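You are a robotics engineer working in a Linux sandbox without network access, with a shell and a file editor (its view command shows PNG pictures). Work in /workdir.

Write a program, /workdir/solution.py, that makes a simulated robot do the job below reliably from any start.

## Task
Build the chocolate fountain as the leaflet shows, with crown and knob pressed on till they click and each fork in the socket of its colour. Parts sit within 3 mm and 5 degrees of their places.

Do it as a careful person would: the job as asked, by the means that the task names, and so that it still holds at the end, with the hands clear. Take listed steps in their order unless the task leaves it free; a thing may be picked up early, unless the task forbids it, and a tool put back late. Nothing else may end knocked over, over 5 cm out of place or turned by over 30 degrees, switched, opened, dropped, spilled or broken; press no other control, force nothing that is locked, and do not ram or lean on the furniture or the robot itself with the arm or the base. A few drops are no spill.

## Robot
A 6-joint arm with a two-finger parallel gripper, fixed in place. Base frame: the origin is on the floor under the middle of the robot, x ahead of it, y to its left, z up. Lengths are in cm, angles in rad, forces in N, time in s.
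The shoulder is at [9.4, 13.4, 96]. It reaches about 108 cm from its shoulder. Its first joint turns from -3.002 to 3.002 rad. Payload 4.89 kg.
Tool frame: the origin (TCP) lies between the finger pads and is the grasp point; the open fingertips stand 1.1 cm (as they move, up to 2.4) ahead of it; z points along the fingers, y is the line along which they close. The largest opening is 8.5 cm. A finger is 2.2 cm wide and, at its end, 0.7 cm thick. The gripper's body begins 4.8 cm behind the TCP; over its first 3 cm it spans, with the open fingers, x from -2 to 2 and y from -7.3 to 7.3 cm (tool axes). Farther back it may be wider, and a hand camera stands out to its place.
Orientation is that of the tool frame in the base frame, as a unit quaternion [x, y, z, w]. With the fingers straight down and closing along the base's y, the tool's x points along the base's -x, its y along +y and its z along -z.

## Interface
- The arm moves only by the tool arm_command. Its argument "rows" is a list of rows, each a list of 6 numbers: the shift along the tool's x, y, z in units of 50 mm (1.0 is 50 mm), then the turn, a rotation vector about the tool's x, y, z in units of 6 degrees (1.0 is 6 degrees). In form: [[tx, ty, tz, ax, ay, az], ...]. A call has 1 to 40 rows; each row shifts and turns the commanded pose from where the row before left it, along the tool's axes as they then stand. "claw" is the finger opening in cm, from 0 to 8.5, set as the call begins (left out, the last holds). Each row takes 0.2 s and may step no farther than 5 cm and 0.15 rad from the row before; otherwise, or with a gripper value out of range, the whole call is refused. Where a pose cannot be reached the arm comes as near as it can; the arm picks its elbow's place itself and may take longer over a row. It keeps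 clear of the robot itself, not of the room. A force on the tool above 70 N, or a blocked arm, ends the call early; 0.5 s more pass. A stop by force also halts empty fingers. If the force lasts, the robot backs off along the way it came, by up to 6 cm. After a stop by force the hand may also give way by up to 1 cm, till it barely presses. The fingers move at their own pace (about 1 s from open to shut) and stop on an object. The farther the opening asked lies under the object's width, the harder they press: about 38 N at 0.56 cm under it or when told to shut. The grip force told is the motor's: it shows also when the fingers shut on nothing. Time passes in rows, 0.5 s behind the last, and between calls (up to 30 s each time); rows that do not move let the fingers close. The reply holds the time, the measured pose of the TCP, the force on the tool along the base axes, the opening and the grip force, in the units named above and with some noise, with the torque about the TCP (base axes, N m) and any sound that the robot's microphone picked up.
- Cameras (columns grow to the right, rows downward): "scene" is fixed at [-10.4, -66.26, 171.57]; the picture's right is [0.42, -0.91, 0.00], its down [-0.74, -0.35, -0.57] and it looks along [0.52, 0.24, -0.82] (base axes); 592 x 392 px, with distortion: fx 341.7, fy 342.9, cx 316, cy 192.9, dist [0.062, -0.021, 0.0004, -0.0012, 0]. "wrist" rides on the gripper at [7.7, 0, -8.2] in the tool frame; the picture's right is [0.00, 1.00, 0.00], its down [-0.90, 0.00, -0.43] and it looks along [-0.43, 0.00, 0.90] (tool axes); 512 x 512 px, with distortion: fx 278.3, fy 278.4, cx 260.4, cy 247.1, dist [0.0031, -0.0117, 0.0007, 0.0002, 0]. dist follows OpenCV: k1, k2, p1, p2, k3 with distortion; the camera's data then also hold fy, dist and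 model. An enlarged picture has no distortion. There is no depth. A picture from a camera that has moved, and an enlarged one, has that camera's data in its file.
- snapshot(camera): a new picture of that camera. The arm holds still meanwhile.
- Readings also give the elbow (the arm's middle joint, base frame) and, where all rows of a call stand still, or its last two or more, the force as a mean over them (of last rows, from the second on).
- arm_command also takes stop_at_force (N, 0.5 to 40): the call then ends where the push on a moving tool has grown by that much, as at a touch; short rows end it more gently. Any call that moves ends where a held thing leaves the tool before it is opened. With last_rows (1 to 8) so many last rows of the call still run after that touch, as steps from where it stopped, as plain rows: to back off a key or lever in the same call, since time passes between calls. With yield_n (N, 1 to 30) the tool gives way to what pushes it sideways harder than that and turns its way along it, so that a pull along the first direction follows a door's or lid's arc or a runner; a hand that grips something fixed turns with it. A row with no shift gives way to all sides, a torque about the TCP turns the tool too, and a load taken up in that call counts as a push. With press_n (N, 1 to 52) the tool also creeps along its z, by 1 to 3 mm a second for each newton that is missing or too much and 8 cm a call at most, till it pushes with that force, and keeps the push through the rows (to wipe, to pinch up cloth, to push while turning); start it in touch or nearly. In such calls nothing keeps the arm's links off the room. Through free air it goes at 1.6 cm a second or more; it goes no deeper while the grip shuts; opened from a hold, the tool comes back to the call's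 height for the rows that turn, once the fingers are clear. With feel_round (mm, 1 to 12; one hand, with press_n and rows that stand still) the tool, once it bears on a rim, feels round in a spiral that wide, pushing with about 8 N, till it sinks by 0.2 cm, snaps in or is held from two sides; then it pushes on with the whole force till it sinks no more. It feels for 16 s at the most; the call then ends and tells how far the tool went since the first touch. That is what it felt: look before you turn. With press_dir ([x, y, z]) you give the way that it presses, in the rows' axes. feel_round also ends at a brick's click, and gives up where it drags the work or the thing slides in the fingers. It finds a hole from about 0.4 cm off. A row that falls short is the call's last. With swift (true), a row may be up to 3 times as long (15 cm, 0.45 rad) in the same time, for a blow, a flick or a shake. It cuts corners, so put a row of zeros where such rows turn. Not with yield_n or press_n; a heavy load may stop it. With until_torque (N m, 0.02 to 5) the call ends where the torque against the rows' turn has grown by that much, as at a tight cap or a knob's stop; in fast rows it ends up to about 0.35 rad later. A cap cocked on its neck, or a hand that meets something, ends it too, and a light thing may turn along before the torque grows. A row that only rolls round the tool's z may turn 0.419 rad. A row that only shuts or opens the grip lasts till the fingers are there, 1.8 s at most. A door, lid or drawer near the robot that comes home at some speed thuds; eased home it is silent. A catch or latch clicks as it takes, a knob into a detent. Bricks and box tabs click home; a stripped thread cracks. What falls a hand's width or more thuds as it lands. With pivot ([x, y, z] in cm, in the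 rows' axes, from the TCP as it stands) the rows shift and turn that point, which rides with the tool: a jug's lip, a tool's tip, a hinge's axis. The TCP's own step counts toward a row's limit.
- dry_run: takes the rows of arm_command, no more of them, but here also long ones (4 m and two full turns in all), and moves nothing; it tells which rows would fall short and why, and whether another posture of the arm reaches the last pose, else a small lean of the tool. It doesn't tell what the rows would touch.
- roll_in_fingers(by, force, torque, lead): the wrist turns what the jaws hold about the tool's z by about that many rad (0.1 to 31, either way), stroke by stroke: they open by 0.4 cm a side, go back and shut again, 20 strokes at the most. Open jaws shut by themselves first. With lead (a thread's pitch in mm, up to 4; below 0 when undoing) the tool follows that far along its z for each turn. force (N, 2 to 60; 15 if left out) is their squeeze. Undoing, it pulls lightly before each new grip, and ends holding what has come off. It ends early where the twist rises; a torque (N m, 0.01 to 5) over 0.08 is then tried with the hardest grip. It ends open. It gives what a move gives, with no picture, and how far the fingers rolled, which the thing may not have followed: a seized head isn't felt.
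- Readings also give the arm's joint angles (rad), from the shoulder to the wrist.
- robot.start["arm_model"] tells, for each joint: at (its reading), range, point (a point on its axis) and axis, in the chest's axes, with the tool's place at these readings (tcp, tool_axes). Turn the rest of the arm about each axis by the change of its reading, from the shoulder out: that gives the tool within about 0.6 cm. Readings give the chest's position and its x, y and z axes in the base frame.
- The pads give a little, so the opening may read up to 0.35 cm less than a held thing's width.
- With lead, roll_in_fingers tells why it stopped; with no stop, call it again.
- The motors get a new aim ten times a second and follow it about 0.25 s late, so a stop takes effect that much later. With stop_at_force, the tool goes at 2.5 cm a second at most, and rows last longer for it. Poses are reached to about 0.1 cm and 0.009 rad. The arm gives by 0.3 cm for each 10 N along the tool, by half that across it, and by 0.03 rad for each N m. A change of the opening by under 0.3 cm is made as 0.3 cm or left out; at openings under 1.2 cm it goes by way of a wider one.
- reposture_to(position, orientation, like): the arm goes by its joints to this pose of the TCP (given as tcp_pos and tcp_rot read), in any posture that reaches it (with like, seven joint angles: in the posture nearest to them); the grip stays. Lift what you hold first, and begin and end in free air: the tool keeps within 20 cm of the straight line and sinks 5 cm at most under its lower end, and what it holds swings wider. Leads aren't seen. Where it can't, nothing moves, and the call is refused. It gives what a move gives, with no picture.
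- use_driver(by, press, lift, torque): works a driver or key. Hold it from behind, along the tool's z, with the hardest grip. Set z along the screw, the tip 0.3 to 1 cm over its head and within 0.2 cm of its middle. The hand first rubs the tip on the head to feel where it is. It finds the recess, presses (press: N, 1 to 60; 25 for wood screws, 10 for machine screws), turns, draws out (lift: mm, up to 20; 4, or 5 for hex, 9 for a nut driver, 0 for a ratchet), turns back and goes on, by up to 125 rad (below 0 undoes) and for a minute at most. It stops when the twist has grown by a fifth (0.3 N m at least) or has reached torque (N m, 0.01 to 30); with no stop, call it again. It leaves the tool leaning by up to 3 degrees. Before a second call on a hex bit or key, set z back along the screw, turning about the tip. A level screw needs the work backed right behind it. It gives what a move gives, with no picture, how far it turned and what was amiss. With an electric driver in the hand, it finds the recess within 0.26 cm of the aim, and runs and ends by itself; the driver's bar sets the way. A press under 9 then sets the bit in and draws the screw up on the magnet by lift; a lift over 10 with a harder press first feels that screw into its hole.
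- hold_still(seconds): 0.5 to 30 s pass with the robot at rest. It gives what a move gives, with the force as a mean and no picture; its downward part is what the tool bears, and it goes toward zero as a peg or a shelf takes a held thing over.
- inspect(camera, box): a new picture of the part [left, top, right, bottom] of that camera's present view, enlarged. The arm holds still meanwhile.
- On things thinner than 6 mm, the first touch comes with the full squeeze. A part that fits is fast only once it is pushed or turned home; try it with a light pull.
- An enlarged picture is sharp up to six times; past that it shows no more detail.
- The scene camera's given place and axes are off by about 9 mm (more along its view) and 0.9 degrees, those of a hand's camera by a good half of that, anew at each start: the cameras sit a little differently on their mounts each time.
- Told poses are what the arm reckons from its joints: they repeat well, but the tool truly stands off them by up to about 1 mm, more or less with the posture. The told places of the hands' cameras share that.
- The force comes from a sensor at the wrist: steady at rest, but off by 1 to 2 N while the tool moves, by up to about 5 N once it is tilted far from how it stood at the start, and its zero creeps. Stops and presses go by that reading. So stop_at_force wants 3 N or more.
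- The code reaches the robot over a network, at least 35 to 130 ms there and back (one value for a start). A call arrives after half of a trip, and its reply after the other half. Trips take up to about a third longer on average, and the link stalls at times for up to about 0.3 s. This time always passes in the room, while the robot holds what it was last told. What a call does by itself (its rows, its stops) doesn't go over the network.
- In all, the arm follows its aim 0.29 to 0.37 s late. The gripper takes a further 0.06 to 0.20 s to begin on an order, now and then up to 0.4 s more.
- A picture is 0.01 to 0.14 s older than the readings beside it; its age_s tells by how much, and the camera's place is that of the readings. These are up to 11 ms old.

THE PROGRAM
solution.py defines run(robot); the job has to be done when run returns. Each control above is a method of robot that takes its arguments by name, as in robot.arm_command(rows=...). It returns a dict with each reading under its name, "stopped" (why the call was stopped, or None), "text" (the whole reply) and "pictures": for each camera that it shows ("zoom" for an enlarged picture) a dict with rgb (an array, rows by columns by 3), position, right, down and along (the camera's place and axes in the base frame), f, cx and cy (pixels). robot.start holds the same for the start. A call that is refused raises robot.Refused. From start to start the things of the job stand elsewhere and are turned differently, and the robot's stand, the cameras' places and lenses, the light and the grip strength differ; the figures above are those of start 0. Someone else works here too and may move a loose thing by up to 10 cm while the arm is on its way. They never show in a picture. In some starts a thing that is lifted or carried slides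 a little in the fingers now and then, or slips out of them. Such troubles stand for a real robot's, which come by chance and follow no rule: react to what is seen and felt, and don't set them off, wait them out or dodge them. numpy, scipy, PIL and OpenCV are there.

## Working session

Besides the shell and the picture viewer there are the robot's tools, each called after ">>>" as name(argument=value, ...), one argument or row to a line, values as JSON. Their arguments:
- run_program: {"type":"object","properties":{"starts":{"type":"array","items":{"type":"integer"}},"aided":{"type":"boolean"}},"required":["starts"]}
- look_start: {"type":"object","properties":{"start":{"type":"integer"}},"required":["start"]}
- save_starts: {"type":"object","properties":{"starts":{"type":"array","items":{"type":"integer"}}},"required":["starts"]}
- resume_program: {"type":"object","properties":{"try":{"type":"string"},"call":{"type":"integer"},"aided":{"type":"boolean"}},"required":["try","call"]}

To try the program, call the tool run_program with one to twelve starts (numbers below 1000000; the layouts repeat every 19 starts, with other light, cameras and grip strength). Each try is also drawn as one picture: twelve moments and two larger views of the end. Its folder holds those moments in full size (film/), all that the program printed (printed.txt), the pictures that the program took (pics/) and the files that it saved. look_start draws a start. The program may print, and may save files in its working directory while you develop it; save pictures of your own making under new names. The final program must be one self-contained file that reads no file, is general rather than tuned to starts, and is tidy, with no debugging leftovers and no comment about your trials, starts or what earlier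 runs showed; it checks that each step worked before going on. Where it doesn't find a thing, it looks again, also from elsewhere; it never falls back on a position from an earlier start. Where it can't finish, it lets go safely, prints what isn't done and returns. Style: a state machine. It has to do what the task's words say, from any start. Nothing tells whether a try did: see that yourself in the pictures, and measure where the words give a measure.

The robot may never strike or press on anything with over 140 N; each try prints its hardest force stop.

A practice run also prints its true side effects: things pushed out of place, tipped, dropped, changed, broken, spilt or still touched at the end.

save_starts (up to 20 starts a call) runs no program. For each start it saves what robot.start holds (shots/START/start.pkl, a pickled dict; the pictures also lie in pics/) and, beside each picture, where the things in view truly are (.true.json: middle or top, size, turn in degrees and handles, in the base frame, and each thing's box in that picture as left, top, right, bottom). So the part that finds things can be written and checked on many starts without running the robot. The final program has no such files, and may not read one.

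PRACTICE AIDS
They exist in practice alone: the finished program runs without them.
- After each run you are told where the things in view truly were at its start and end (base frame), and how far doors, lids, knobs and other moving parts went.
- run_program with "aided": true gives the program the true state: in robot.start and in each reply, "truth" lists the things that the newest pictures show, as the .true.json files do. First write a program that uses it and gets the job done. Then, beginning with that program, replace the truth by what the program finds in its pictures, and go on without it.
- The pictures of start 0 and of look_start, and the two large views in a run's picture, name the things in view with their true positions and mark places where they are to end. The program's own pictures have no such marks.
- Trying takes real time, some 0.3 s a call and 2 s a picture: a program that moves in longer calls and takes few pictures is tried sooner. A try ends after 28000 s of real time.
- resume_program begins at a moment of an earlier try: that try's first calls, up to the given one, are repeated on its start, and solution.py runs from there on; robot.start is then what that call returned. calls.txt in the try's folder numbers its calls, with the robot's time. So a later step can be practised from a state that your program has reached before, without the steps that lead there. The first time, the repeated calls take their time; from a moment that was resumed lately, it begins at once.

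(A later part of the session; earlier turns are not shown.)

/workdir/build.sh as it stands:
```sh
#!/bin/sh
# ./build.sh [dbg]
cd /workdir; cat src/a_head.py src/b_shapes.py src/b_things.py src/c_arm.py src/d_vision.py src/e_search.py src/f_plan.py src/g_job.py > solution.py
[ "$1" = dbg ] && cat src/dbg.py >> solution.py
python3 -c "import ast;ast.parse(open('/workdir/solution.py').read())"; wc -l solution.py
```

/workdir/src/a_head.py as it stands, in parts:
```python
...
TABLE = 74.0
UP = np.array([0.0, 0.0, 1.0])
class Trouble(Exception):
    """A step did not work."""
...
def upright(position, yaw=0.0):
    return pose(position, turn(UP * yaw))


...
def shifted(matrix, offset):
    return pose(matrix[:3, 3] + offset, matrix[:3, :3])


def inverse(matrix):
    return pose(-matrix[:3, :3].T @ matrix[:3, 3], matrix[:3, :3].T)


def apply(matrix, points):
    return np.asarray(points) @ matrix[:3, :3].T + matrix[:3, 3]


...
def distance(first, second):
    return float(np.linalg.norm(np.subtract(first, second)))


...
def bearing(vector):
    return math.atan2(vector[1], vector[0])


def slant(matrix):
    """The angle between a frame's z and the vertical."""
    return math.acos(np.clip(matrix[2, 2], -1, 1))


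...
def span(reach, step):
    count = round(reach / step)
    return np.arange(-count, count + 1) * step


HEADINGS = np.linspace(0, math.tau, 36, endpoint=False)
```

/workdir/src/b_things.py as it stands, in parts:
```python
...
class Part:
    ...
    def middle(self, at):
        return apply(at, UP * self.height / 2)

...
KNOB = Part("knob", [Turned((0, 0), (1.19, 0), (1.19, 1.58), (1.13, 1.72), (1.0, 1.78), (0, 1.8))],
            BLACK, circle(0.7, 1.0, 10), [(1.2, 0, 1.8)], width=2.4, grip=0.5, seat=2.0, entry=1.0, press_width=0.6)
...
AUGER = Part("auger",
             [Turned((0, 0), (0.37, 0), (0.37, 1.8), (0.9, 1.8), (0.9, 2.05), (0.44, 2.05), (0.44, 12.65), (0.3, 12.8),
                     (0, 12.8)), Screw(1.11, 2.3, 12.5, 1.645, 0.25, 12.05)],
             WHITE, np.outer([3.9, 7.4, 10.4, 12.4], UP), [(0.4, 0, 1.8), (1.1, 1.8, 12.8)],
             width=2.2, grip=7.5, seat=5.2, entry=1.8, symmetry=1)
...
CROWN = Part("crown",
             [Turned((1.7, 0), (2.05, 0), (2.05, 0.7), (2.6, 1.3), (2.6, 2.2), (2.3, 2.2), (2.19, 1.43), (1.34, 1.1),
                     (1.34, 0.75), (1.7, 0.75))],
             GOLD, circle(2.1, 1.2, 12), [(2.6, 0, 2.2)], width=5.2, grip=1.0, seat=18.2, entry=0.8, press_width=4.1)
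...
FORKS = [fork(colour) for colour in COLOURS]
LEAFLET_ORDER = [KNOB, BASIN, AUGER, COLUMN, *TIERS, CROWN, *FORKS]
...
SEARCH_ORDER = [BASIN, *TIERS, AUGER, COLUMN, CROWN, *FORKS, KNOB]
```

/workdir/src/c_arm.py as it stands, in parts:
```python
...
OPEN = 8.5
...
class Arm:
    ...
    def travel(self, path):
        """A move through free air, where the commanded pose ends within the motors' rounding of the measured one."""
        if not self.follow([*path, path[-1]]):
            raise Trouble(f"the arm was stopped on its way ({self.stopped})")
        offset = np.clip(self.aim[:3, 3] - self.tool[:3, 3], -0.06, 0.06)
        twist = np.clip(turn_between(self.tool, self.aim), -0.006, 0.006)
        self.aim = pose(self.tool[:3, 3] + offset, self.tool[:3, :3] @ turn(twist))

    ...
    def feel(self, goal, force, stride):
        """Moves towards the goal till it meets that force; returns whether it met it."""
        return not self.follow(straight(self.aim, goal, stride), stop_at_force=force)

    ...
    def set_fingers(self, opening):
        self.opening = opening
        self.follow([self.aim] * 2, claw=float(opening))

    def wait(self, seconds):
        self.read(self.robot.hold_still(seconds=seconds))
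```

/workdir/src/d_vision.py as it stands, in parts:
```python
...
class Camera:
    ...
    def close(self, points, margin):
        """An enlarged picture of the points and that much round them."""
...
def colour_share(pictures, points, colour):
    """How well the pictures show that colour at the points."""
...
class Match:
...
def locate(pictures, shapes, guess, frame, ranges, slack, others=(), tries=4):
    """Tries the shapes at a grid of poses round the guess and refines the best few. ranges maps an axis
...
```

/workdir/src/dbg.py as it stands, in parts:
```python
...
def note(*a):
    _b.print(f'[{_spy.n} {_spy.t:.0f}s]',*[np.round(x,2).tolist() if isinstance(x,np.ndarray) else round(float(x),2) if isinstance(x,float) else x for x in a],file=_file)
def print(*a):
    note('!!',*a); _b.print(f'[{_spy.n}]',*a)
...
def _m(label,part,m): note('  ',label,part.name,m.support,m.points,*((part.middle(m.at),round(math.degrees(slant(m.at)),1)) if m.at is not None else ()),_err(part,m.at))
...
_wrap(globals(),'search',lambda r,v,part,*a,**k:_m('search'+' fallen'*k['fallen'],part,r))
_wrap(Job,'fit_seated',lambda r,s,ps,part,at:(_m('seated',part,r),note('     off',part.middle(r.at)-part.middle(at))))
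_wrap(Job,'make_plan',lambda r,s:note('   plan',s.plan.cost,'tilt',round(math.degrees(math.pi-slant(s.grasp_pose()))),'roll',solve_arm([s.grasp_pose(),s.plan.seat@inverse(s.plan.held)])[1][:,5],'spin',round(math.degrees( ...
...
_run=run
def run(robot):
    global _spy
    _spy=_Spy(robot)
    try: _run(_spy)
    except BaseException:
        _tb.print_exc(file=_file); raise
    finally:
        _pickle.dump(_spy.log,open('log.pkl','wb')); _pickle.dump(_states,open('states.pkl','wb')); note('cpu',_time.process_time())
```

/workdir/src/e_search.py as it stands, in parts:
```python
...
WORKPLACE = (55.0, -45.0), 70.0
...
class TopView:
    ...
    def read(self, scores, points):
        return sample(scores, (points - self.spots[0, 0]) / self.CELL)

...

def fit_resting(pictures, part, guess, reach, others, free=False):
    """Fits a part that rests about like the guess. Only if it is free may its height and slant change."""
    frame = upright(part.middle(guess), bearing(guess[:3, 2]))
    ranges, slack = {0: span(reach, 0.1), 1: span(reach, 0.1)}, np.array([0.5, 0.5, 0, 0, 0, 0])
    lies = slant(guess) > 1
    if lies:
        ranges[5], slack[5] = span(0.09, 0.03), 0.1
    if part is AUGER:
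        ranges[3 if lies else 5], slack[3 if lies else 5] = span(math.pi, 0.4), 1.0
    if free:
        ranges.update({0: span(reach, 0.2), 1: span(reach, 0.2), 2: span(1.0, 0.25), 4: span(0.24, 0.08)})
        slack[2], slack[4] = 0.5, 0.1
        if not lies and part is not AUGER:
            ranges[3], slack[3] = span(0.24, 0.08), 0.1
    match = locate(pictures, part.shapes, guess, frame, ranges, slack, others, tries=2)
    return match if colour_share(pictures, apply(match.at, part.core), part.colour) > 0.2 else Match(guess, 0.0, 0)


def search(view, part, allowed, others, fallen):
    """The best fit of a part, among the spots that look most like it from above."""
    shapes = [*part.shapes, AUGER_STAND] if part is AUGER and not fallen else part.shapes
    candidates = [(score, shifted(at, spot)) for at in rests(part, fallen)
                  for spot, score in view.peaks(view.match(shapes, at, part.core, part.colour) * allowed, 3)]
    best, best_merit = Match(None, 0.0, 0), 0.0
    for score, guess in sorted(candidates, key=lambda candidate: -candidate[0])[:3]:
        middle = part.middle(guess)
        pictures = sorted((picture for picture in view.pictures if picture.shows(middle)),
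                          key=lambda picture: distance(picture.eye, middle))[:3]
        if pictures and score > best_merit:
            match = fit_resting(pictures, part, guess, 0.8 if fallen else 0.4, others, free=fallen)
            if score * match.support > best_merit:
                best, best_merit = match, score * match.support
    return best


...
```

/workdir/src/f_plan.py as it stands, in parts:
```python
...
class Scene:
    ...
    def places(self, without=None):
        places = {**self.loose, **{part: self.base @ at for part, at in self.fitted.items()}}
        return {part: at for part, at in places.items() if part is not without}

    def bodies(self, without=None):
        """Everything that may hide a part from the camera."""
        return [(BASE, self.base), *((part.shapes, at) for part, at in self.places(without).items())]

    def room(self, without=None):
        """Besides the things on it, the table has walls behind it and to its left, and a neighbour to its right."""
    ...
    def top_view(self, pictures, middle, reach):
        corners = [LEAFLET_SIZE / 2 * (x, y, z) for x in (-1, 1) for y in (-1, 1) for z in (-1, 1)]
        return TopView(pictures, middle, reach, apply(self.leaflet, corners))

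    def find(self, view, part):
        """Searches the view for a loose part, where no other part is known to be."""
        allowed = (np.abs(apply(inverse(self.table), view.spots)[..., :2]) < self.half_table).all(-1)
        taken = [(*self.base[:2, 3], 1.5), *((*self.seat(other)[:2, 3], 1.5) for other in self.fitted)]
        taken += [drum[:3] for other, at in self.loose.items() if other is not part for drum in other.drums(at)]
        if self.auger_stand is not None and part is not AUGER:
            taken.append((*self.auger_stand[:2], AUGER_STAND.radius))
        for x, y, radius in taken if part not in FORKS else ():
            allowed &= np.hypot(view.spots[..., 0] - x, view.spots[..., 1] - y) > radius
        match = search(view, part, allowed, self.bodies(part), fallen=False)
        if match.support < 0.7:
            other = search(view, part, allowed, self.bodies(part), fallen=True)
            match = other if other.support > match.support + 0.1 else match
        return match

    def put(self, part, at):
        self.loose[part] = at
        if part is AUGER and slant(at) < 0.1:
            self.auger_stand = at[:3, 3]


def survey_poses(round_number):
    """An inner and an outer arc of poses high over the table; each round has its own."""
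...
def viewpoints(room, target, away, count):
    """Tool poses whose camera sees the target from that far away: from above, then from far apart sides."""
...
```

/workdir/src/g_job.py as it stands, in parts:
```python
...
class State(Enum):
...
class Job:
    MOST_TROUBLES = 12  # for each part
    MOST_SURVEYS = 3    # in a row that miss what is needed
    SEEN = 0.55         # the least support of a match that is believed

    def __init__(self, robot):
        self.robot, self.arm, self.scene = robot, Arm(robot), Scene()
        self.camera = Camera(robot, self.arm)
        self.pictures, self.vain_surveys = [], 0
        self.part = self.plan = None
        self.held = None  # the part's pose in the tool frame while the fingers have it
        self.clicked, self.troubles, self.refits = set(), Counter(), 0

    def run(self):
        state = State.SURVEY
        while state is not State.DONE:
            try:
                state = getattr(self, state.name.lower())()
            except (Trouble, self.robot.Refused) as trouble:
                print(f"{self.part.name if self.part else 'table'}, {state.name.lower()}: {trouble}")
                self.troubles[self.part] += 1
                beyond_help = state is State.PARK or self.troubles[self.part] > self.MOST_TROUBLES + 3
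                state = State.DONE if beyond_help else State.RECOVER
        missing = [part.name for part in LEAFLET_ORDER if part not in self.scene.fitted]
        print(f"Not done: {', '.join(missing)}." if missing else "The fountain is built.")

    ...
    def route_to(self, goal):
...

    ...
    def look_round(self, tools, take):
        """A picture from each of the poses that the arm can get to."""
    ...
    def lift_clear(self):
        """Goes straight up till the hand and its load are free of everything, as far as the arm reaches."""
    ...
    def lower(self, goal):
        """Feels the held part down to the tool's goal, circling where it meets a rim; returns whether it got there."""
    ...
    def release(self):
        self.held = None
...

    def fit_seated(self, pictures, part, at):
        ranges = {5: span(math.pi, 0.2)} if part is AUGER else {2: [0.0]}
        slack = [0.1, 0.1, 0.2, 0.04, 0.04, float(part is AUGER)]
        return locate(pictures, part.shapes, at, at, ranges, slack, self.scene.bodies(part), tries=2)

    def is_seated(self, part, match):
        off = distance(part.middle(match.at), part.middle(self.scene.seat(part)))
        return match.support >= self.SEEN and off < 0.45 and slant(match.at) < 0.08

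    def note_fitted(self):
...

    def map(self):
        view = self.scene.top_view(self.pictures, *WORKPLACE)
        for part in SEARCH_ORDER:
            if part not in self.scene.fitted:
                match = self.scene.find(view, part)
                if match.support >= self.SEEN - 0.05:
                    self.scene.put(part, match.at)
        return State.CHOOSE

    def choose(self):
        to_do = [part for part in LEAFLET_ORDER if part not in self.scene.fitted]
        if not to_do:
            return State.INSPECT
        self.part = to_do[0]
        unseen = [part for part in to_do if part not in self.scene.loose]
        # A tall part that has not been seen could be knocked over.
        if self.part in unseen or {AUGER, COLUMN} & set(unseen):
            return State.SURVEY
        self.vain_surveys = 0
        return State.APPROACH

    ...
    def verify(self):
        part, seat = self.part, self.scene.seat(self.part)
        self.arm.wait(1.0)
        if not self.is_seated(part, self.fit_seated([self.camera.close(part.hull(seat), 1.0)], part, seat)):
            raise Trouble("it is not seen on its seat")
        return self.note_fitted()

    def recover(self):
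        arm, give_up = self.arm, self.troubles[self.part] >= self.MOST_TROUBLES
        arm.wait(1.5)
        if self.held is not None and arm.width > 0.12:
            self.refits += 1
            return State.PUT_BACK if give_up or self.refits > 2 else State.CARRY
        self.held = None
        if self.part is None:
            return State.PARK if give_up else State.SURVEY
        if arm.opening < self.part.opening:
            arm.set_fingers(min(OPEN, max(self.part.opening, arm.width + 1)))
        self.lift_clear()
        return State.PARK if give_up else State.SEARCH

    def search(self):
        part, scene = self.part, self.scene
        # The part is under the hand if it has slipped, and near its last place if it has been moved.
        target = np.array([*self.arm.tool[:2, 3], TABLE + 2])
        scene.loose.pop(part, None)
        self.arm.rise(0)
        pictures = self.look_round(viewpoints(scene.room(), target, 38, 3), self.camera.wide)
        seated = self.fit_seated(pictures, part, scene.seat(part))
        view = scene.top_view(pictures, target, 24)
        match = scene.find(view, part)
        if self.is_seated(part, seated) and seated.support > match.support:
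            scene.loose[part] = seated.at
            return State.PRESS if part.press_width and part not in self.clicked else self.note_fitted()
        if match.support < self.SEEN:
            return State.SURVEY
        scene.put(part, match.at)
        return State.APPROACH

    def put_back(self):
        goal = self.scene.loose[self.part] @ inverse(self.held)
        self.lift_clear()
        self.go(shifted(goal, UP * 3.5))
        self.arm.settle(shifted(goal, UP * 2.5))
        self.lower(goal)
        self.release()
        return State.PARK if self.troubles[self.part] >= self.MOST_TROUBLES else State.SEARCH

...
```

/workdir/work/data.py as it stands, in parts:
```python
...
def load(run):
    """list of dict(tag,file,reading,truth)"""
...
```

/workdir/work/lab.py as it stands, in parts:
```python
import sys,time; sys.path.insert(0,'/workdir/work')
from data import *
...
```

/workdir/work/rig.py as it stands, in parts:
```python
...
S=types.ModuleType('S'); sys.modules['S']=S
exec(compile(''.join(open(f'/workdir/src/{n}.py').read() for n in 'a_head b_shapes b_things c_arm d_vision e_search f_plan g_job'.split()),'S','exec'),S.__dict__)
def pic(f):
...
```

View /tmp/t.png

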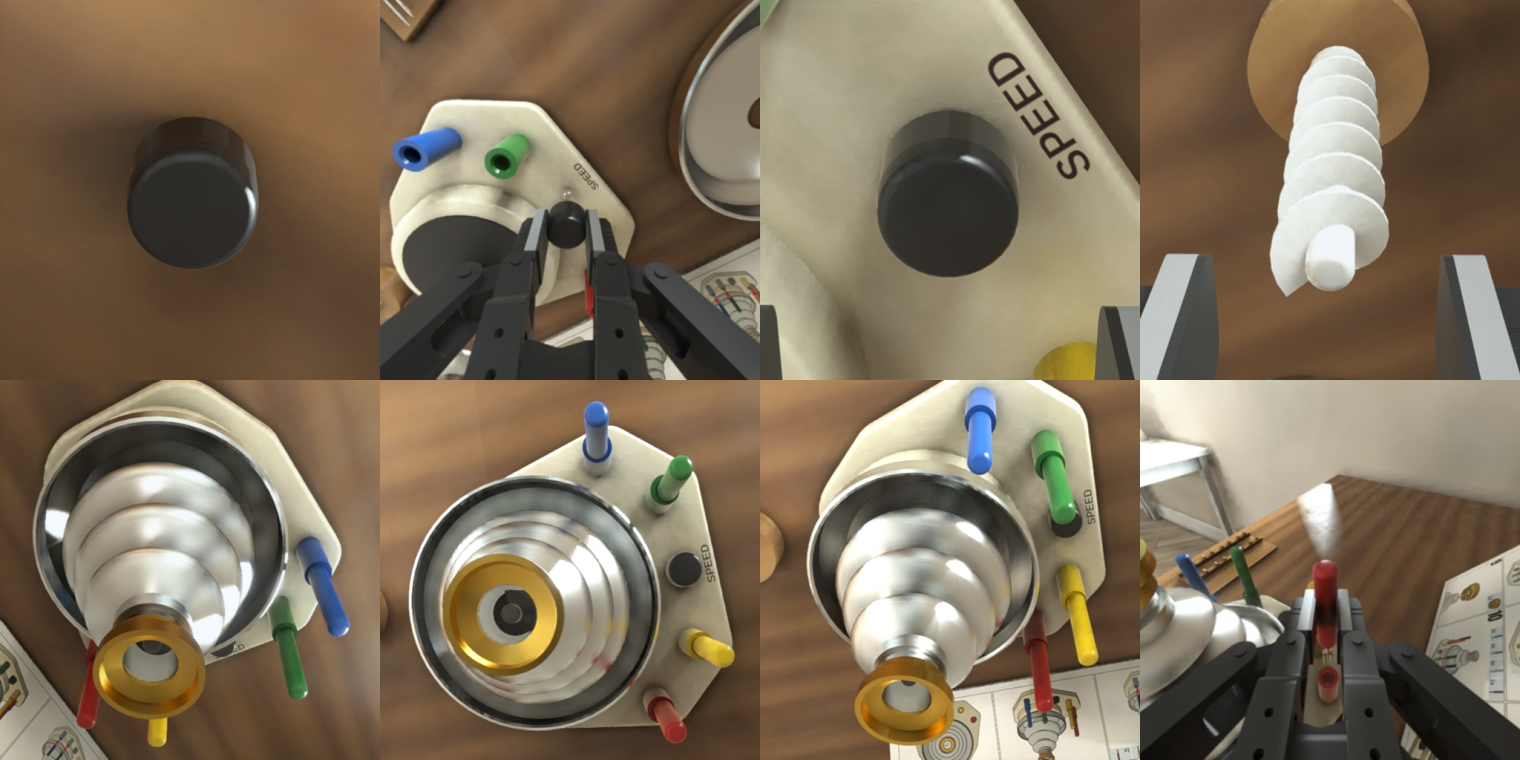

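```bash
cd /workdir && cat > work/ed.py <<'EOF'
def sub(path,old,new):
    s=open(path).read(); assert s.count(old)==1,(path,s.count(old),old[:60]); open(path,'w').write(s.replace(old,new))
def between(path,a,b,new):
    s=open(path).read(); assert s.count(a)==1,(a,s.count(a)); i=s.index(a); j=s.index(b,i+len(a)) if b else len(s); open(path,'w').write(s[:i]+new+s[j:])
A,B,T,C,D,E,F,G=[f'/workdir/src/{n}.py' for n in 'a_head b_shapes b_things c_arm d_vision e_search f_plan g_job'.split()]
EOF
cat > /tmp/e.py <<'EOF'
import sys; sys.path.insert(0,'/workdir/work')
from ed import *
between(E,"def fit_resting(","def search(",'''def fit_resting(pictures, part, guess, reach, others, free=False):
    """Fits a part that rests about like the guess. Only if it is free may its height and slant change."""
    frame = upright(part.middle(guess), bearing(guess[:3, 2]))
    shifts = span(reach, 0.2 if free else 0.1)
    ranges, slack = {0: shifts, 1: shifts}, np.array([0.5, 0.5, 0, 0, 0, 0])
    lies = slant(guess) > 1
    if lies:
        ranges[5], slack[5] = span(0.08, 0.04), 0.1
    if part is AUGER:
        spin = 3 if lies else 5
        ranges[spin], slack[spin] = HEADINGS[::9 if free else 3] - math.pi, 1.0
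    if free:
        ranges[2], ranges[4], slack[2], slack[4] = span(0.9, 0.3), span(0.2, 0.1), 0.5, 0.1
        if not lies and part is not AUGER:
            ranges[3], slack[3] = span(0.2, 0.1), 0.1
    match = locate(pictures, part.shapes, guess, frame, ranges, slack, others, tries=2)
    return match if colour_share(pictures, apply(match.at, part.core), part.colour) > 0.2 else Match(guess, 0.0, 0)


def fit_seated(pictures, part, seat, others):
    ranges = {5: span(math.pi, 0.2)} if part is AUGER else {2: [0.0]}
    return locate(pictures, part.shapes, seat, seat, ranges, [0.1, 0.1, 0.2, 0.04, 0.04, part is AUGER], others, tries=2)


def fit_stuck(pictures, part, seat, others):
    """Fits a part that has caught, perhaps askew, somewhere on its way down to the seat."""
    guesses = [shifted(seat, UP * height) for height in np.arange(1.0, part.entry + 1, 2.0)]
    return max((fit_resting(pictures, part, guess, 0.4, others, free=True) for guess in guesses),
               key=lambda match: match.support)


''')
sub(F,'''    def find(self, view, part):
        """Searches the view for a loose part, where no other part is known to be."""
        allowed = (np.abs(apply(inverse(self.table), view.spots)[..., :2]) < self.half_table).all(-1)
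''','''    def find(self, view, part, enough):
        """Searches the view for a loose part, where no other part is known to be. If it is not seen
        standing with enough support, it may have fallen."""
        allowed = (np.abs(apply(inverse(self.table), view.spots)[..., :2]) < self.half_table + [5, 0]).all(-1)
''')
sub(F,"if match.support < 0.7:","if match.support < enough:")
between(G,"    def fit_seated(self, pictures","    def is_seated",'''    def fit_seated(self, pictures, part):
        return fit_seated(pictures, part, self.scene.seat(part), self.scene.bodies(part))

''')
between(G,"    def map(self):","    def choose(self)",'''    def map(self):
        view = self.scene.top_view(self.pictures, *WORKPLACE)
        for part in SEARCH_ORDER:
            if part not in self.scene.fitted:
                match = self.scene.find(view, part, self.GLIMPSED)
                if match.support >= self.GLIMPSED:
                    self.scene.put(part, match.at)
        return State.CHOOSE

''')
sub(G,"    SEEN = 0.55         # the least support of a match that is believed\n","    GLIMPSED = 0.48     # the least support of a match that is worth a closer look\n    SEEN = 0.55         # the least support of a match that is believed\n")
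sub(G,"self.fit_seated([self.camera.close(part.hull(seat), 1.0)], part, seat)","self.fit_seated([self.camera.close(part.hull(seat), 1.0)], part)")
between(G,"    def recover(self):","def run(robot)",'''    def recover(self):
        arm, part, give_up = self.arm, self.part, self.troubles[self.part] >= self.MOST_TROUBLES
        arm.wait(1.5)
        if self.held is not None and arm.width > 0.12:
            self.refits += 1
            return State.PUT_BACK if give_up or self.refits > 2 else State.CARRY
        if self.held is not None:
            self.scene.loose[part], self.held = upright((*part.middle(arm.tool @ self.held)[:2], TABLE)), None
        if part is None:
            return State.PARK if give_up else State.SURVEY
        if arm.opening < part.opening:
            arm.set_fingers(min(OPEN, max(part.opening, arm.width + 1)))
        self.lift_clear()
        return State.PARK if give_up else State.SEARCH if part in self.scene.loose else State.SURVEY

    def search(self):
        part, scene, seat = self.part, self.scene, self.scene.seat(self.part)
        last_seen = part.middle(scene.loose[part])
        pictures = self.look_round(viewpoints(scene.room(), last_seen, 38, 3), self.camera.wide)
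        del scene.loose[part]
        match = scene.find(scene.top_view(pictures, last_seen, 24), part, 0.7)
        if distance(last_seen[:2], seat[:2, 3]) < 8:
            seated, stuck = self.fit_seated(pictures, part), fit_stuck(pictures, part, seat, scene.bodies(part))
            match = stuck if stuck.support > match.support else match
            if self.is_seated(part, seated) and seated.support > match.support - 0.05:
                scene.loose[part] = seated.at
                return State.PRESS if part.press_width and part not in self.clicked else self.note_fitted()
        if match.support < self.GLIMPSED:
            return State.SURVEY
        scene.put(part, match.at)
        return State.APPROACH

    def put_back(self):
        """Sets the part down where it came from or, with no way there, on whatever is under the hand."""
        arm, goal = self.arm, self.scene.loose[self.part] @ inverse(self.held)
        self.lift_clear()
        path = self.route_to(shifted(goal, UP * 3))
        if path:
            arm.travel(path)
            self.lower(goal)
        else:
            arm.feel(shifted(arm.aim, UP * (TABLE - arm.aim[2, 3])), 5, 0.5)
        self.scene.loose[self.part] = arm.tool @ self.held
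        self.release()
        return State.PARK if self.troubles[self.part] >= self.MOST_TROUBLES else State.SEARCH

    def inspect(self):
        scene = self.scene
        hull = np.vstack([part.hull(at) for part, at in scene.places().items()])
        tools = viewpoints(scene.room(), apply(scene.base, (4, 0, 10)), 36, 3)
        pictures = self.look_round(tools, lambda: self.camera.close(hull, 1))
        matches = {part: self.fit_seated(pictures, part) for part in LEAFLET_ORDER}
        self.askew = [part for part, match in matches.items() if match.points > 100 and not self.is_seated(part, match)]
        for part in self.askew:
            if part in (KNOB, CROWN, *FORKS):  # the others lie under parts that are fitted
                self.part, scene.loose[part] = part, scene.base @ scene.fitted.pop(part)
                raise Trouble("it has left its seat")
        return State.PARK

    def park(self):
        self.lift_clear()
        self.look_round(survey_poses(0)[1:2], lambda: None)
        return State.DONE


''')
sub(G,"self.clicked, self.troubles, self.refits = set(), Counter(), 0","self.clicked, self.askew, self.troubles, self.refits = set(), [], Counter(), 0")
sub(G,"if part not in self.scene.fitted]\n        print(","if part not in self.scene.fitted or part in self.askew]\n        print(")
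sub('/workdir/src/dbg.py',"lambda r,s,ps,part,at:(_m('seated',part,r),note('     off',part.middle(r.at)-part.middle(at))))","lambda r,s,ps,part:(_m('seated',part,r),note('     off',part.middle(r.at)-part.middle(s.scene.seat(part)))))\n_wrap(globals(),'fit_stuck',lambda r,ps,part,*a:_m('stuck',part,r))")
EOF
python3 /tmp/e.py && ./build.sh dbg && cat > work/rep.py <<'EOF'
"""short report of runs: python3 work/rep.py 016"""
import sys,glob,re,pickle,numpy as np
for run in sorted(glob.glob(f'/workdir/runs/{sys.argv[1]}_*'),key=lambda r:int(r.split('start')[-1])):
    try: T=open(run+'/log.txt').read().splitlines()
    except OSError: print(run,'no log'); continue
    print('==',run.split('/')[-1],T[-1])
    for l in T:
        if '!!' in l and 'is built' not in l or 'Error' in l or 'thud' in l: print('    ',l[:150])
        m=re.search(r'\]    (look|held|seated|search) ([a-z ]+?) (\d\.\d+) (\d+) \[',l)
        if m and 'fallen' not in m[2] and float(m[3])<(0.55 if m[1]=='search' else 0.63): print('       low',l[:130])
EOF
```

```text
1603 solution.py
```

>>> run_program(
  starts=[29,33,35,38,23,25,30,24],
  aided=true,
)

```text
start 29: the program ran to its end; ended at 553 s after 344 calls; force stops 0; side effects: none; picture: runs/016_start29/film.png
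truly, at the start (base frame, cm): fountain base middle [56.4, -48.2, 77.5], turned -129.0 degrees; fountain basin middle [79.5, -35.2, 75.7], turned -137.0 degrees; auger middle [30.1, -47.8, 81.0], turned -138.0 degrees; fountain column middle [44.7, -30.7, 81.1], turned 13.0 degrees; large tier middle [45.5, -68.6, 75.2], turned 145.0 degrees; medium tier middle [91.3, -20.5, 75.2], turned -59.0 degrees; small tier middle [107.7, -15.8, 75.2], turned 64.0 degrees; green dipping fork middle [69.9, -19.6, 76.0], turned -165.0 degrees; red dipping fork middle [66.0, -20.7, 76.0], turned -165.0 degrees; blue dipping fork middle [62.2, -21.7, 76.0], turned -165.0 degrees; yellow dipping fork middle [58.2, -22.7, 76.0], turned -165.0 degrees; fountain crown middle [86.2, 1.0, 75.1], turned -118.0 degrees; speed knob middle [79.8, -13.5, 74.9], turned 40.0 degrees; fork rest middle [64.1, -21.4, 74.9], turned -165.0 degrees
truly, at the end (base frame, cm): fountain base middle [56.4, -48.2, 77.5], turned -129.0 degrees; fountain basin middle [58.5, -49.9, 80.2], turned -157.0 degrees; auger middle [58.5, -49.9, 85.6], turned -136.0 degrees; fountain column middle [58.5, -50.0, 85.9], turned -10.0 degrees; large tier middle [58.5, -49.9, 83.8], turned 161.0 degrees; medium tier middle [58.5, -50.0, 87.0], turned -88.0 degrees; small tier middle [58.6, -50.0, 90.0], turned 25.0 degrees; green dipping fork middle [47.4, -47.6, 81.7], turned 77.0 degrees; red dipping fork middle [59.1, -38.9, 81.7], turned -24.0 degrees; blue dipping fork middle [47.8, -52.7, 81.7], turned 138.0 degrees; yellow dipping fork middle [54.1, -39.4, 81.7], turned -25.0 degrees; fountain crown middle [58.5, -50.0, 93.3], turned -157.0 degrees; speed knob middle [50.3, -43.3, 76.9], turned -34.0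 degrees; auger stand middle [30.1, -47.8, 75.2], turned -138.0 degrees
[344] Not done: auger.

start 33: the program ran to its end; ended at 606 s after 378 calls; force stops 0; side effects: none; picture: runs/016_start33/film.png
truly, at the start (base frame, cm): fountain base middle [41.3, -39.4, 77.5], turned -127.0 degrees; fountain basin middle [69.3, -32.1, 75.7], turned -146.0 degrees; auger middle [18.5, -44.1, 81.0], turned -167.0 degrees; fountain column middle [13.8, -55.7, 81.1], turned 73.0 degrees; large tier middle [33.6, -64.7, 75.2], turned 60.0 degrees; medium tier middle [77.6, -15.7, 75.2], turned 47.0 degrees; small tier middle [70.7, 3.8, 75.2], turned -153.0 degrees; green dipping fork middle [61.0, -17.6, 76.0], turned -156.0 degrees; red dipping fork middle [57.3, -19.3, 76.0], turned -156.0 degrees; blue dipping fork middle [53.7, -20.9, 76.0], turned -156.0 degrees; yellow dipping fork middle [49.9, -22.7, 76.0], turned -156.0 degrees; fountain crown middle [68.1, -6.7, 75.1], turned -128.0 degrees; speed knob middle [92.5, -18.7, 74.9], turned -76.0 degrees; fork rest middle [55.5, -20.3, 74.9], turned -156.0 degrees
truly, at the end (base frame, cm): fountain base middle [41.3, -39.4, 77.5], turned -127.0 degrees; fountain basin middle [43.5, -41.0, 80.2], turned -154.0 degrees; auger middle [43.4, -41.0, 85.6], turned -133.0 degrees; fountain column middle [43.4, -41.0, 85.9], turned 114.0 degrees; large tier middle [43.5, -41.0, 83.8], turned 83.0 degrees; medium tier middle [43.5, -41.0, 87.0], turned 7.0 degrees; small tier middle [43.5, -41.0, 90.0], turned 153.0 degrees; green dipping fork middle [32.3, -39.1, 81.7], turned -11.0 degrees; red dipping fork middle [43.7, -30.0, 81.7], turned -22.0 degrees; blue dipping fork middle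 [32.9, -44.2, 81.7], turned 129.0 degrees; yellow dipping fork middle [38.7, -30.8, 81.7], turned -22.0 degrees; fountain crown middle [43.4, -41.0, 93.3], turned -166.0 degrees; speed knob middle [35.1, -34.7, 76.9], turned -144.0 degrees
[76] basin, carry: it slipped out of the fingers
[378] The fountain is built.

start 35: the program ran to its end; ended at 633 s after 369 calls; force stops 0; side effects: none; picture: runs/016_start35/film.png
truly, at the start (base frame, cm): fountain base middle [55.0, -59.2, 77.5], turned 34.0 degrees; fountain basin middle [74.0, -39.0, 75.7], turned -136.0 degrees; auger middle [33.5, -51.8, 81.0], turned -97.0 degrees; fountain column middle [19.3, -64.9, 81.1], turned 80.0 degrees; large tier middle [48.4, -84.4, 75.2], turned -22.0 degrees; medium tier middle [100.7, -39.7, 75.2], turned 169.0 degrees; small tier middle [73.0, -13.1, 75.2], turned 151.0 degrees; green dipping fork middle [63.8, -19.3, 76.0], turned -128.0 degrees; red dipping fork middle [61.3, -22.4, 76.0], turned -128.0 degrees; blue dipping fork middle [58.8, -25.6, 76.0], turned -128.0 degrees; yellow dipping fork middle [56.3, -28.8, 76.0], turned -128.0 degrees; fountain crown middle [88.6, -14.3, 75.1], turned -43.0 degrees; speed knob middle [41.9, -34.8, 74.9], turned -173.0 degrees; auger stand middle [33.5, -51.8, 75.2], turned -97.0 degrees
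truly, at the end (base frame, cm): fountain base middle [55.0, -59.2, 77.5], turned 34.0 degrees; fountain basin middle [53.5, -56.9, 80.2], turned -163.0 degrees; auger middle [53.4, -56.9, 85.6], turned 32.0 degrees; fountain column middle [53.5, -57.0, 85.9], turned 148.0 degrees; large tier middle [53.5, -56.9, 83.8], turned -7.0 degrees; medium tier middle [53.6, -57.0, 87.0], turned 132.0 degrees; small tier middle [53.6, -57.0, 90.0], turned 116.0 degrees; green dipping fork middle [63.4, -62.4, 81.7], turned 140.0 degrees; red dipping fork middle [49.8, -67.1, 81.7], turned 142.0 degrees; blue dipping fork middle [64.3, -57.4, 81.7], turned -51.0 degrees; yellow dipping fork middle [54.7, -68.2, 81.7], turned 116.0 degrees; fountain crown middle [53.5, -57.0, 93.3], turned -80.0 degrees; speed knob middle [59.3, -65.7, 76.9], turned 140.0 degrees; auger stand middle [33.5, -51.8, 75.2], turned -97.0 degrees
[74] basin, carry: it slipped out of the fingers
[369] The fountain is built.

start 38: the program ran to its end; ended at 571 s after 348 calls; force stops 0; side effects: none; picture: runs/016_start38/film.png
truly, at the start (base frame, cm): fountain base middle [48.3, -46.9, 77.5], turned 46.0 degrees; fountain basin middle [71.4, -37.4, 75.7], turned -136.0 degrees; auger middle [32.6, -62.2, 81.0], turned -110.0 degrees; fountain column middle [25.1, -51.2, 81.1], turned -26.0 degrees; large tier middle [25.1, -76.8, 75.2], turned 97.0 degrees; medium tier middle [80.1, -24.2, 75.2], turned 143.0 degrees; small tier middle [90.4, -17.3, 75.2], turned -31.0 degrees; green dipping fork middle [60.3, -12.3, 76.0], turned -114.0 degrees; red dipping fork middle [58.6, -16.0, 76.0], turned -114.0 degrees; blue dipping fork middle [57.0, -19.6, 76.0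], turned -114.0 degrees; yellow dipping fork middle [55.3, -23.4, 76.0], turned -114.0 degrees; fountain crown middle [75.5, -13.3, 75.1], turned -142.0 degrees; speed knob middle [34.3, -32.7, 74.9], turned -149.0 degrees; fork rest middle [57.9, -18.0, 74.9], turned -114.0 degrees
truly, at the end (base frame, cm): fountain base middle [48.3, -46.9, 77.5], turned 46.0 degrees; fountain basin middle [46.4, -45.0, 80.2], turned -180.0 degrees; auger middle [46.3, -45.0, 85.6], turned 34.0 degrees; fountain column middle [46.4, -45.1, 85.9], turned -70.0 degrees; large tier middle [46.4, -45.1, 83.8], turned 121.0 degrees; medium tier middle [46.4, -45.1, 87.0], turned 110.0 degrees; small tier middle [46.5, -45.1, 90.0], turned -75.0 degrees; green dipping fork middle [57.2, -48.3, 81.7], turned -178.0 degrees; red dipping fork middle [44.9, -55.9, 81.7], turned 148.0 degrees; blue dipping fork middle [57.1, -43.1, 81.7], turned -89.0 degrees; yellow dipping fork middle [49.9, -55.8, 81.7], turned 150.0 degrees; fountain crown middle [46.4, -45.1, 93.3], turned 174.0 degrees; speed knob middle [53.9, -52.4, 76.9], turned -176.0 degrees
[348] The fountain is built.

start 23: the program ran to its end; ended at 34 s after 15 calls; force stops 0; side effects: none; picture: runs/016_start23/film.png
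truly, at the start (base frame, cm): fountain base middle [36.4, -58.6, 77.5], turned 138.0 degrees; fountain basin middle [67.2, -45.6, 75.7], turned -133.0 degrees; auger middle [25.4, -71.4, 81.0], turned -108.0 degrees; fountain column middle [13.3, -87.7, 81.1], turned 10.0 degrees; large tier middle [34.4, -86.8, 75.2], turned 76.0 degrees; medium tier middle [85.2, -17.2, 75.2], turned 4.0 degrees; small tier middle [60.5, -20.9, 75.2], turned -81.0 degrees; green dipping fork middle [54.3, -33.8, 76.0], turned -125.0 degrees; red dipping fork middle [52.0, -37.1, 76.0], turned -125.0 degrees; blue dipping fork middle [49.7, -40.4, 76.0], turned -125.0 degrees; yellow dipping fork middle [47.3, -43.7, 76.0], turned -125.0 degrees; fountain crown middle [78.8, -38.7, 75.1], turned 50.0 degrees; speed knob middle [94.8, -51.7, 74.9], turned -169.0 degrees; fork rest middle [50.9, -38.9, 74.9], turned -125.0 degrees
truly, at the end (base frame, cm): fountain base middle [36.4, -58.6, 77.5], turned 138.0 degrees; fountain basin middle [67.2, -45.6, 75.7], turned -133.0 degrees; auger middle [25.4, -71.4, 81.0], turned -108.0 degrees; fountain column middle [13.3, -87.7, 81.1], turned 10.0 degrees; large tier middle [34.4, -86.8, 75.2], turned 76.0 degrees; medium tier middle [85.2, -17.2, 75.2], turned 4.0 degrees; small tier middle [60.5, -20.9, 75.2], turned -81.0 degrees; green dipping fork middle [54.3, -33.8, 76.0], turned -125.0 degrees; red dipping fork middle [52.0, -37.1, 76.0], turned -125.0 degrees; blue dipping fork middle [49.7, -40.4, 76.0], turned -125.0 degrees; yellow dipping fork middle [47.3, -43.7, 76.0], turned -125.0 degrees; fountain crown middle [78.8, -38.7, 75.1], turned 50.0 degrees; speed knob middle [94.8, -51.7, 74.9], turned -169.0 degrees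; fork rest middle [50.9, -38.9, 74.9], turned -125.0 degrees
[0] table, survey: there is no place to look from
[1] table, survey: there is no place to look from
[2] table, survey: there is no place to look from
[3] table, survey: there is no place to look from
[4] table, survey: there is no place to look from
[5] table, survey: there is no place to look from
[6] table, survey: there is no place to look from
[7] table, survey: there is no place to look from
[8] table, survey: there is no place to look from
[9] table, survey: there is no place to look from
[10] table, survey: there is no place to look from
[11] table, survey: there is no place to look from
[15] Not done: knob, basin, auger, column, large tier, medium tier, small tier, crown, blue fork, green fork, yellow fork, red fork.

start 25: the program ran to its end; ended at 718 s after 585 calls; force stops 0; side effects: none; picture: runs/016_start25/film.png
truly, at the start (base frame, cm): fountain base middle [28.6, -53.4, 77.5], turned -48.0 degrees; fountain basin middle [58.2, -43.1, 75.7], turned -132.0 degrees; auger middle [12.7, -63.0, 81.0], turned -151.0 degrees; fountain column middle [44.9, -63.4, 81.1], turned 140.0 degrees; large tier middle [36.5, -78.9, 75.2], turned -29.0 degrees; medium tier middle [64.3, -15.0, 75.2], turned 57.0 degrees; small tier middle [79.6, -5.9, 75.2], turned 9.0 degrees; green dipping fork middle [49.0, -28.5, 76.0], turned -135.0 degrees; red dipping fork middle [46.2, -31.3, 76.0], turned -135.0 degrees; blue dipping fork middle [43.4, -34.2, 76.0], turned -135.0 degrees; yellow dipping fork middle [40.5, -37.1, 76.0], turned -135.0 degrees; fountain crown middle [66.1, -27.5, 75.1], turned 54.0 degrees; speed knob middle [51.4, -18.2, 74.9], turned 71.0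 degrees; fork rest middle [44.9, -32.9, 74.9], turned -135.0 degrees
truly, at the end (base frame, cm): fountain base middle [28.6, -53.4, 77.5], turned -48.0 degrees; fountain basin middle [30.7, -51.5, 80.2], turned -158.0 degrees; auger middle [30.7, -51.5, 85.6], turned -49.0 degrees; fountain column middle [30.7, -51.6, 85.9], turned 71.0 degrees; large tier middle [30.7, -51.6, 83.8], turned -26.0 degrees; medium tier middle [30.7, -51.7, 87.0], turned 11.0 degrees; small tier middle [30.7, -51.7, 90.0], turned -49.0 degrees; green dipping fork middle [26.7, -62.2, 81.7], turned 136.0 degrees; red dipping fork middle [46.0, -31.6, 76.0], turned -134.0 degrees; blue dipping fork middle [31.8, -62.4, 81.7], turned 158.0 degrees; yellow dipping fork middle [19.7, -54.5, 81.7], turned 127.0 degrees; fountain crown middle [30.7, -51.6, 93.3], turned 13.0 degrees; speed knob middle [22.8, -58.6, 76.9], turned 23.0 degrees; fork rest middle [44.8, -33.1, 74.9], turned -134.0 degrees
[211] crown, grasp: it is not where it was seen
[335] red fork, approach: there is no way to take it
[358] red fork, approach: there is no way to take it
[380] red fork, approach: there is no way to take it
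[403] red fork, approach: there is no way to take it
[425] red fork, approach: there is no way to take it
[447] red fork, approach: there is no way to take it
[470] red fork, approach: there is no way to take it
[492] red fork, approach: there is no way to take it
[514] red fork, approach: there is no way to take it
[536] red fork, approach: there is no way to take it
[558] red fork, approach: there is no way to take it
[580] red fork, approach: there is no way to take it
[585] Not done: red fork.

start 30: the program ran to its end; ended at 576 s after 344 calls; force stops 0; side effects: none; picture: runs/016_start30/film.png
truly, at the start (base frame, cm): fountain base middle [46.9, -65.1, 77.5], turned -23.0 degrees; fountain basin middle [66.1, -49.4, 75.7], turned -131.0 degrees; auger middle [21.5, -59.2, 81.0], turned -121.0 degrees; fountain column middle [30.7, -53.1, 81.1], turned -144.0 degrees; large tier middle [33.7, -86.0, 75.2], turned 135.0 degrees; medium tier middle [79.6, -40.8, 75.2], turned -131.0 degrees; small tier middle [94.5, -38.6, 75.2], turned -64.0 degrees; green dipping fork middle [48.3, -31.7, 76.0], turned -133.0 degrees; red dipping fork middle [45.6, -34.6, 76.0], turned -133.0 degrees; blue dipping fork middle [42.9, -37.6, 76.0], turned -133.0 degrees; yellow dipping fork middle [40.0, -40.6, 76.0], turned -133.0 degrees; fountain crown middle [87.0, -25.6, 75.1], turned 143.0 degrees; speed knob middle [73.4, -16.9, 74.9], turned 103.0 degrees; fork rest middle [44.3, -36.3, 74.9], turned -133.0 degrees; auger stand middle [21.5, -59.2, 75.2], turned -121.0 degrees
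truly, at the end (base frame, cm): fountain base middle [46.9, -65.1, 77.5], turned -23.0 degrees; fountain basin middle [48.0, -62.6, 80.2], turned -153.0 degrees; auger middle [47.9, -62.6, 85.6], turned -24.0 degrees; fountain column middle [47.9, -62.6, 85.9], turned -143.0 degrees; large tier middle [47.9, -62.7, 83.8], turned 150.0 degrees; medium tier middle [47.9, -62.7, 87.0], turned -154.0 degrees; small tier middle [47.9, -62.6, 90.0], turned -96.0 degrees; green dipping fork middle [48.8, -73.9, 81.7], turned 123.0 degrees; red dipping fork middle [37.3, -65.0, 81.7], turned 103.0 degrees; blue dipping fork middle [53.5, -72.0, 81.7], turned 125.0 degrees; yellow dipping fork middle [39.2, -69.8, 81.7], turned 120.0 degrees; fountain crown middle [47.9, -62.6, 93.3], turned 110.0 degrees; speed knob middle [43.8, -72.3, 76.9], turned 71.0 degrees; fork rest middle [44.4, -36.3, 74.9], turned -133.0 degrees
[344] The fountain is built.

start 24: the program ran to its end; ended at 631 s after 385 calls; force stops 0; side effects: none; picture: runs/016_start24/film.png
truly, at the start (base frame, cm): fountain base middle [47.4, -39.4, 77.5], turned 122.0 degrees; fountain basin middle [70.8, -30.3, 75.7], turned 42.0 degrees; auger middle [28.8, -54.5, 81.0], turned -154.0 degrees; fountain column middle [18.7, -45.1, 81.1], turned 77.0 degrees; large tier middle [36.8, -66.7, 75.2], turned 5.0 degrees; medium tier middle [93.3, -19.0, 75.2], turned -35.0 degrees; small tier middle [68.3, -0.3, 75.2], turned -38.0 degrees; green dipping fork middle [63.1, -10.5, 76.0], turned -135.0 degrees; red dipping fork middle [60.2, -13.3, 76.0], turned -135.0 degrees; blue dipping fork middle [57.3, -16.1, 76.0], turned -135.0 degrees; yellow dipping fork middle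 [54.4, -19.0, 76.0], turned -135.0 degrees; fountain crown middle [79.5, -6.9, 75.1], turned -180.0 degrees; speed knob middle [102.0, -11.8, 74.9], turned -155.0 degrees; auger stand middle [28.8, -54.5, 75.2], turned -154.0 degrees
truly, at the end (base frame, cm): fountain base middle [47.4, -39.4, 77.5], turned 122.0 degrees; fountain basin middle [45.2, -40.8, 80.2], turned 14.0 degrees; auger middle [45.1, -40.9, 85.6], turned 117.0 degrees; fountain column middle [45.2, -40.9, 85.9], turned 121.0 degrees; large tier middle [45.2, -40.9, 83.8], turned 32.0 degrees; medium tier middle [45.2, -40.9, 87.0], turned -75.0 degrees; small tier middle [45.2, -41.0, 90.0], turned -86.0 degrees; green dipping fork middle [51.0, -31.1, 81.7], turned -61.0 degrees; red dipping fork middle [55.2, -45.0, 81.7], turned -159.0 degrees; blue dipping fork middle [45.9, -29.9, 81.7], turned -22.0 degrees; yellow dipping fork middle [56.3, -40.0, 81.7], turned -103.0 degrees; fountain crown middle [45.2, -40.9, 93.3], turned 142.0 degrees; speed knob middle [54.0, -35.3, 76.9], turned 154.0 degrees
[38] knob, grasp: it is not where it was seen
[191] medium tier, carry: it slipped out of the fingers
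[385] The fountain is built.
```

```bash
cd /workdir && python3 work/rep.py 016 | grep -v "no way to take\|no place to look"; grep -n "auger" runs/016_start29/log.txt | tail -3; python3 - <<'EOF'
import pickle,json
s=pickle.load(open('runs/016_start23/states.pkl','rb')); print(s[0]['aim'].round(1))
EOF
cat runs/016_start23/calls.txt | head -5; for s in 0 1 2 3 4 5 6 7 8 9 10 11 12 13 14 15 16 17 18; do python3 -c "
import pickle,numpy as np;d=pickle.load(open('shots/$s/start.pkl','rb'));print($s,d['tcp_pos'],d['tcp_rot'])"; done
```

```text
== 016_start23 [15 34s] cpu 3.28
     [15 34s] !! Not done: knob, basin, auger, column, large tier, medium tier, small tier, crown, blue fork, green fork, yellow fork, red fork.
== 016_start24 [385 631s] cpu 43.59
       low [38 70s]    look knob 0.0 0 [101.95, -11.88, 74.9] 0.0 err [-9.25, 3.92, 0.0] tilt 0
     [38 70s] !! knob, grasp: it is not where it was seen
     [191 325s]     stop stopped in row 15: the held thing left the tool; the command [71.87, -32.33, 104.61] [-0.4, 0.6, 0.1] 0.0 thud
     [191 325s] !! medium tier, carry: it slipped out of the fingers
== 016_start25 [585 718s] cpu 65.5
       low [211 343s]    look crown 0.0 0 [66.1, -27.62, 75.1] 0.0 err [-8.8, -1.82, 0.0] tilt 0
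     [211 343s] !! crown, grasp: it is not where it was seen
     [585 718s] !! Not done: red fork.
== 016_start29 [344 553s] cpu 40.15
       low [341 547s]    seated auger 0.52 182 [58.6, -49.85, 85.56] 0.3 err [0.1, 0.05, -0.04] tilt 0
     [344 553s] !! Not done: auger.
== 016_start30 [344 576s] cpu 42.94
== 016_start33 [378 606s] cpu 44.64
     [76 131s] !! basin, carry: it slipped out of the fingers
       low [375 598s]    seated auger 0.62 192 [43.42, -41.01, 85.61] 0.1 err [0.02, -0.01, 0.01] tilt 0
== 016_start35 [369 633s] cpu 43.0
     [74 132s] !! basin, carry: it slipped out of the fingers
== 016_start38 [348 571s] cpu 42.16
82:[112 179s]    seated auger 0.82 256 [58.58, -49.83, 85.64] 0.1 err [0.08, 0.07, 0.04] tilt 0
244:[341 547s]    seated auger 0.52 182 [58.6, -49.85, 85.56] 0.3 err [0.1, 0.05, -0.04] tilt 0
265:[344 553s] !! Not done: auger.
[[ -1.    0.   -0.   61.5]
 [ -0.    1.    0.  -15.4]
 [  0.    0.   -1.   99.3]
 [  0.    0.    0.    1. ]]
1 2.3 s hold_still
2 4.7 s hold_still
3 7.0 s hold_still
4 9.4 s hold_still
5 11.7 s hold_still
0 [55.24, 1.43, 106.89] [0.0, 1.0, 0.0, 0.0]
1 [64.33, -3.07, 101.29] [-0.001, 1.0, -0.001, 0.0]
2 [25.43, -44.91, 103.46] [0.0, 1.0, 0.001, 0.0]
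3 [58.09, -4.61, 107.64] [0.0, 1.0, 0.0, 0.0]
4 [12.52, -54.43, 108.83] [0.0, 1.0, 0.0, 0.0]
5 [53.13, 17.87, 99.6] [0.0, 1.0, 0.0, 0.0]
6 [35.55, -50.91, 103.39] [0.0, 1.0, 0.0, 0.001]
7 [14.7, -51.12, 106.06] [0.0, 1.0, 0.0, 0.0]
8 [18.31, -44.2, 108.42] [0.0, 1.0, -0.001, 0.0]
9 [52.75, -30.99, 107.86] [-0.001, 1.0, 0.0, 0.0]
10 [29.95, -31.75, 108.57] [0.0, 1.0, 0.0, 0.0]
11 [7.51, -58.73, 108.66] [0.0, 1.0, 0.0, 0.001]
12 [56.09, -21.7, 107.31] [0.0, 1.0, 0.0, 0.0]
13 [35.77, -51.28, 106.62] [-0.001, 1.0, 0.0, 0.0]
14 [37.27, -24.59, 102.8] [-0.001, 1.0, 0.001, -0.001]
15 [56.38, 12.25, 108.21] [0.0, 1.0, 0.0, 0.0]
16 [10.97, -54.17, 100.13] [0.0, 1.0, 0.0, 0.0]
17 [21.18, -55.71, 101.3] [0.0, 1.0, 0.0, 0.0]
18 [8.48, -43.23, 100.54] [0.001, 1.0, 0.0, 0.001]
```

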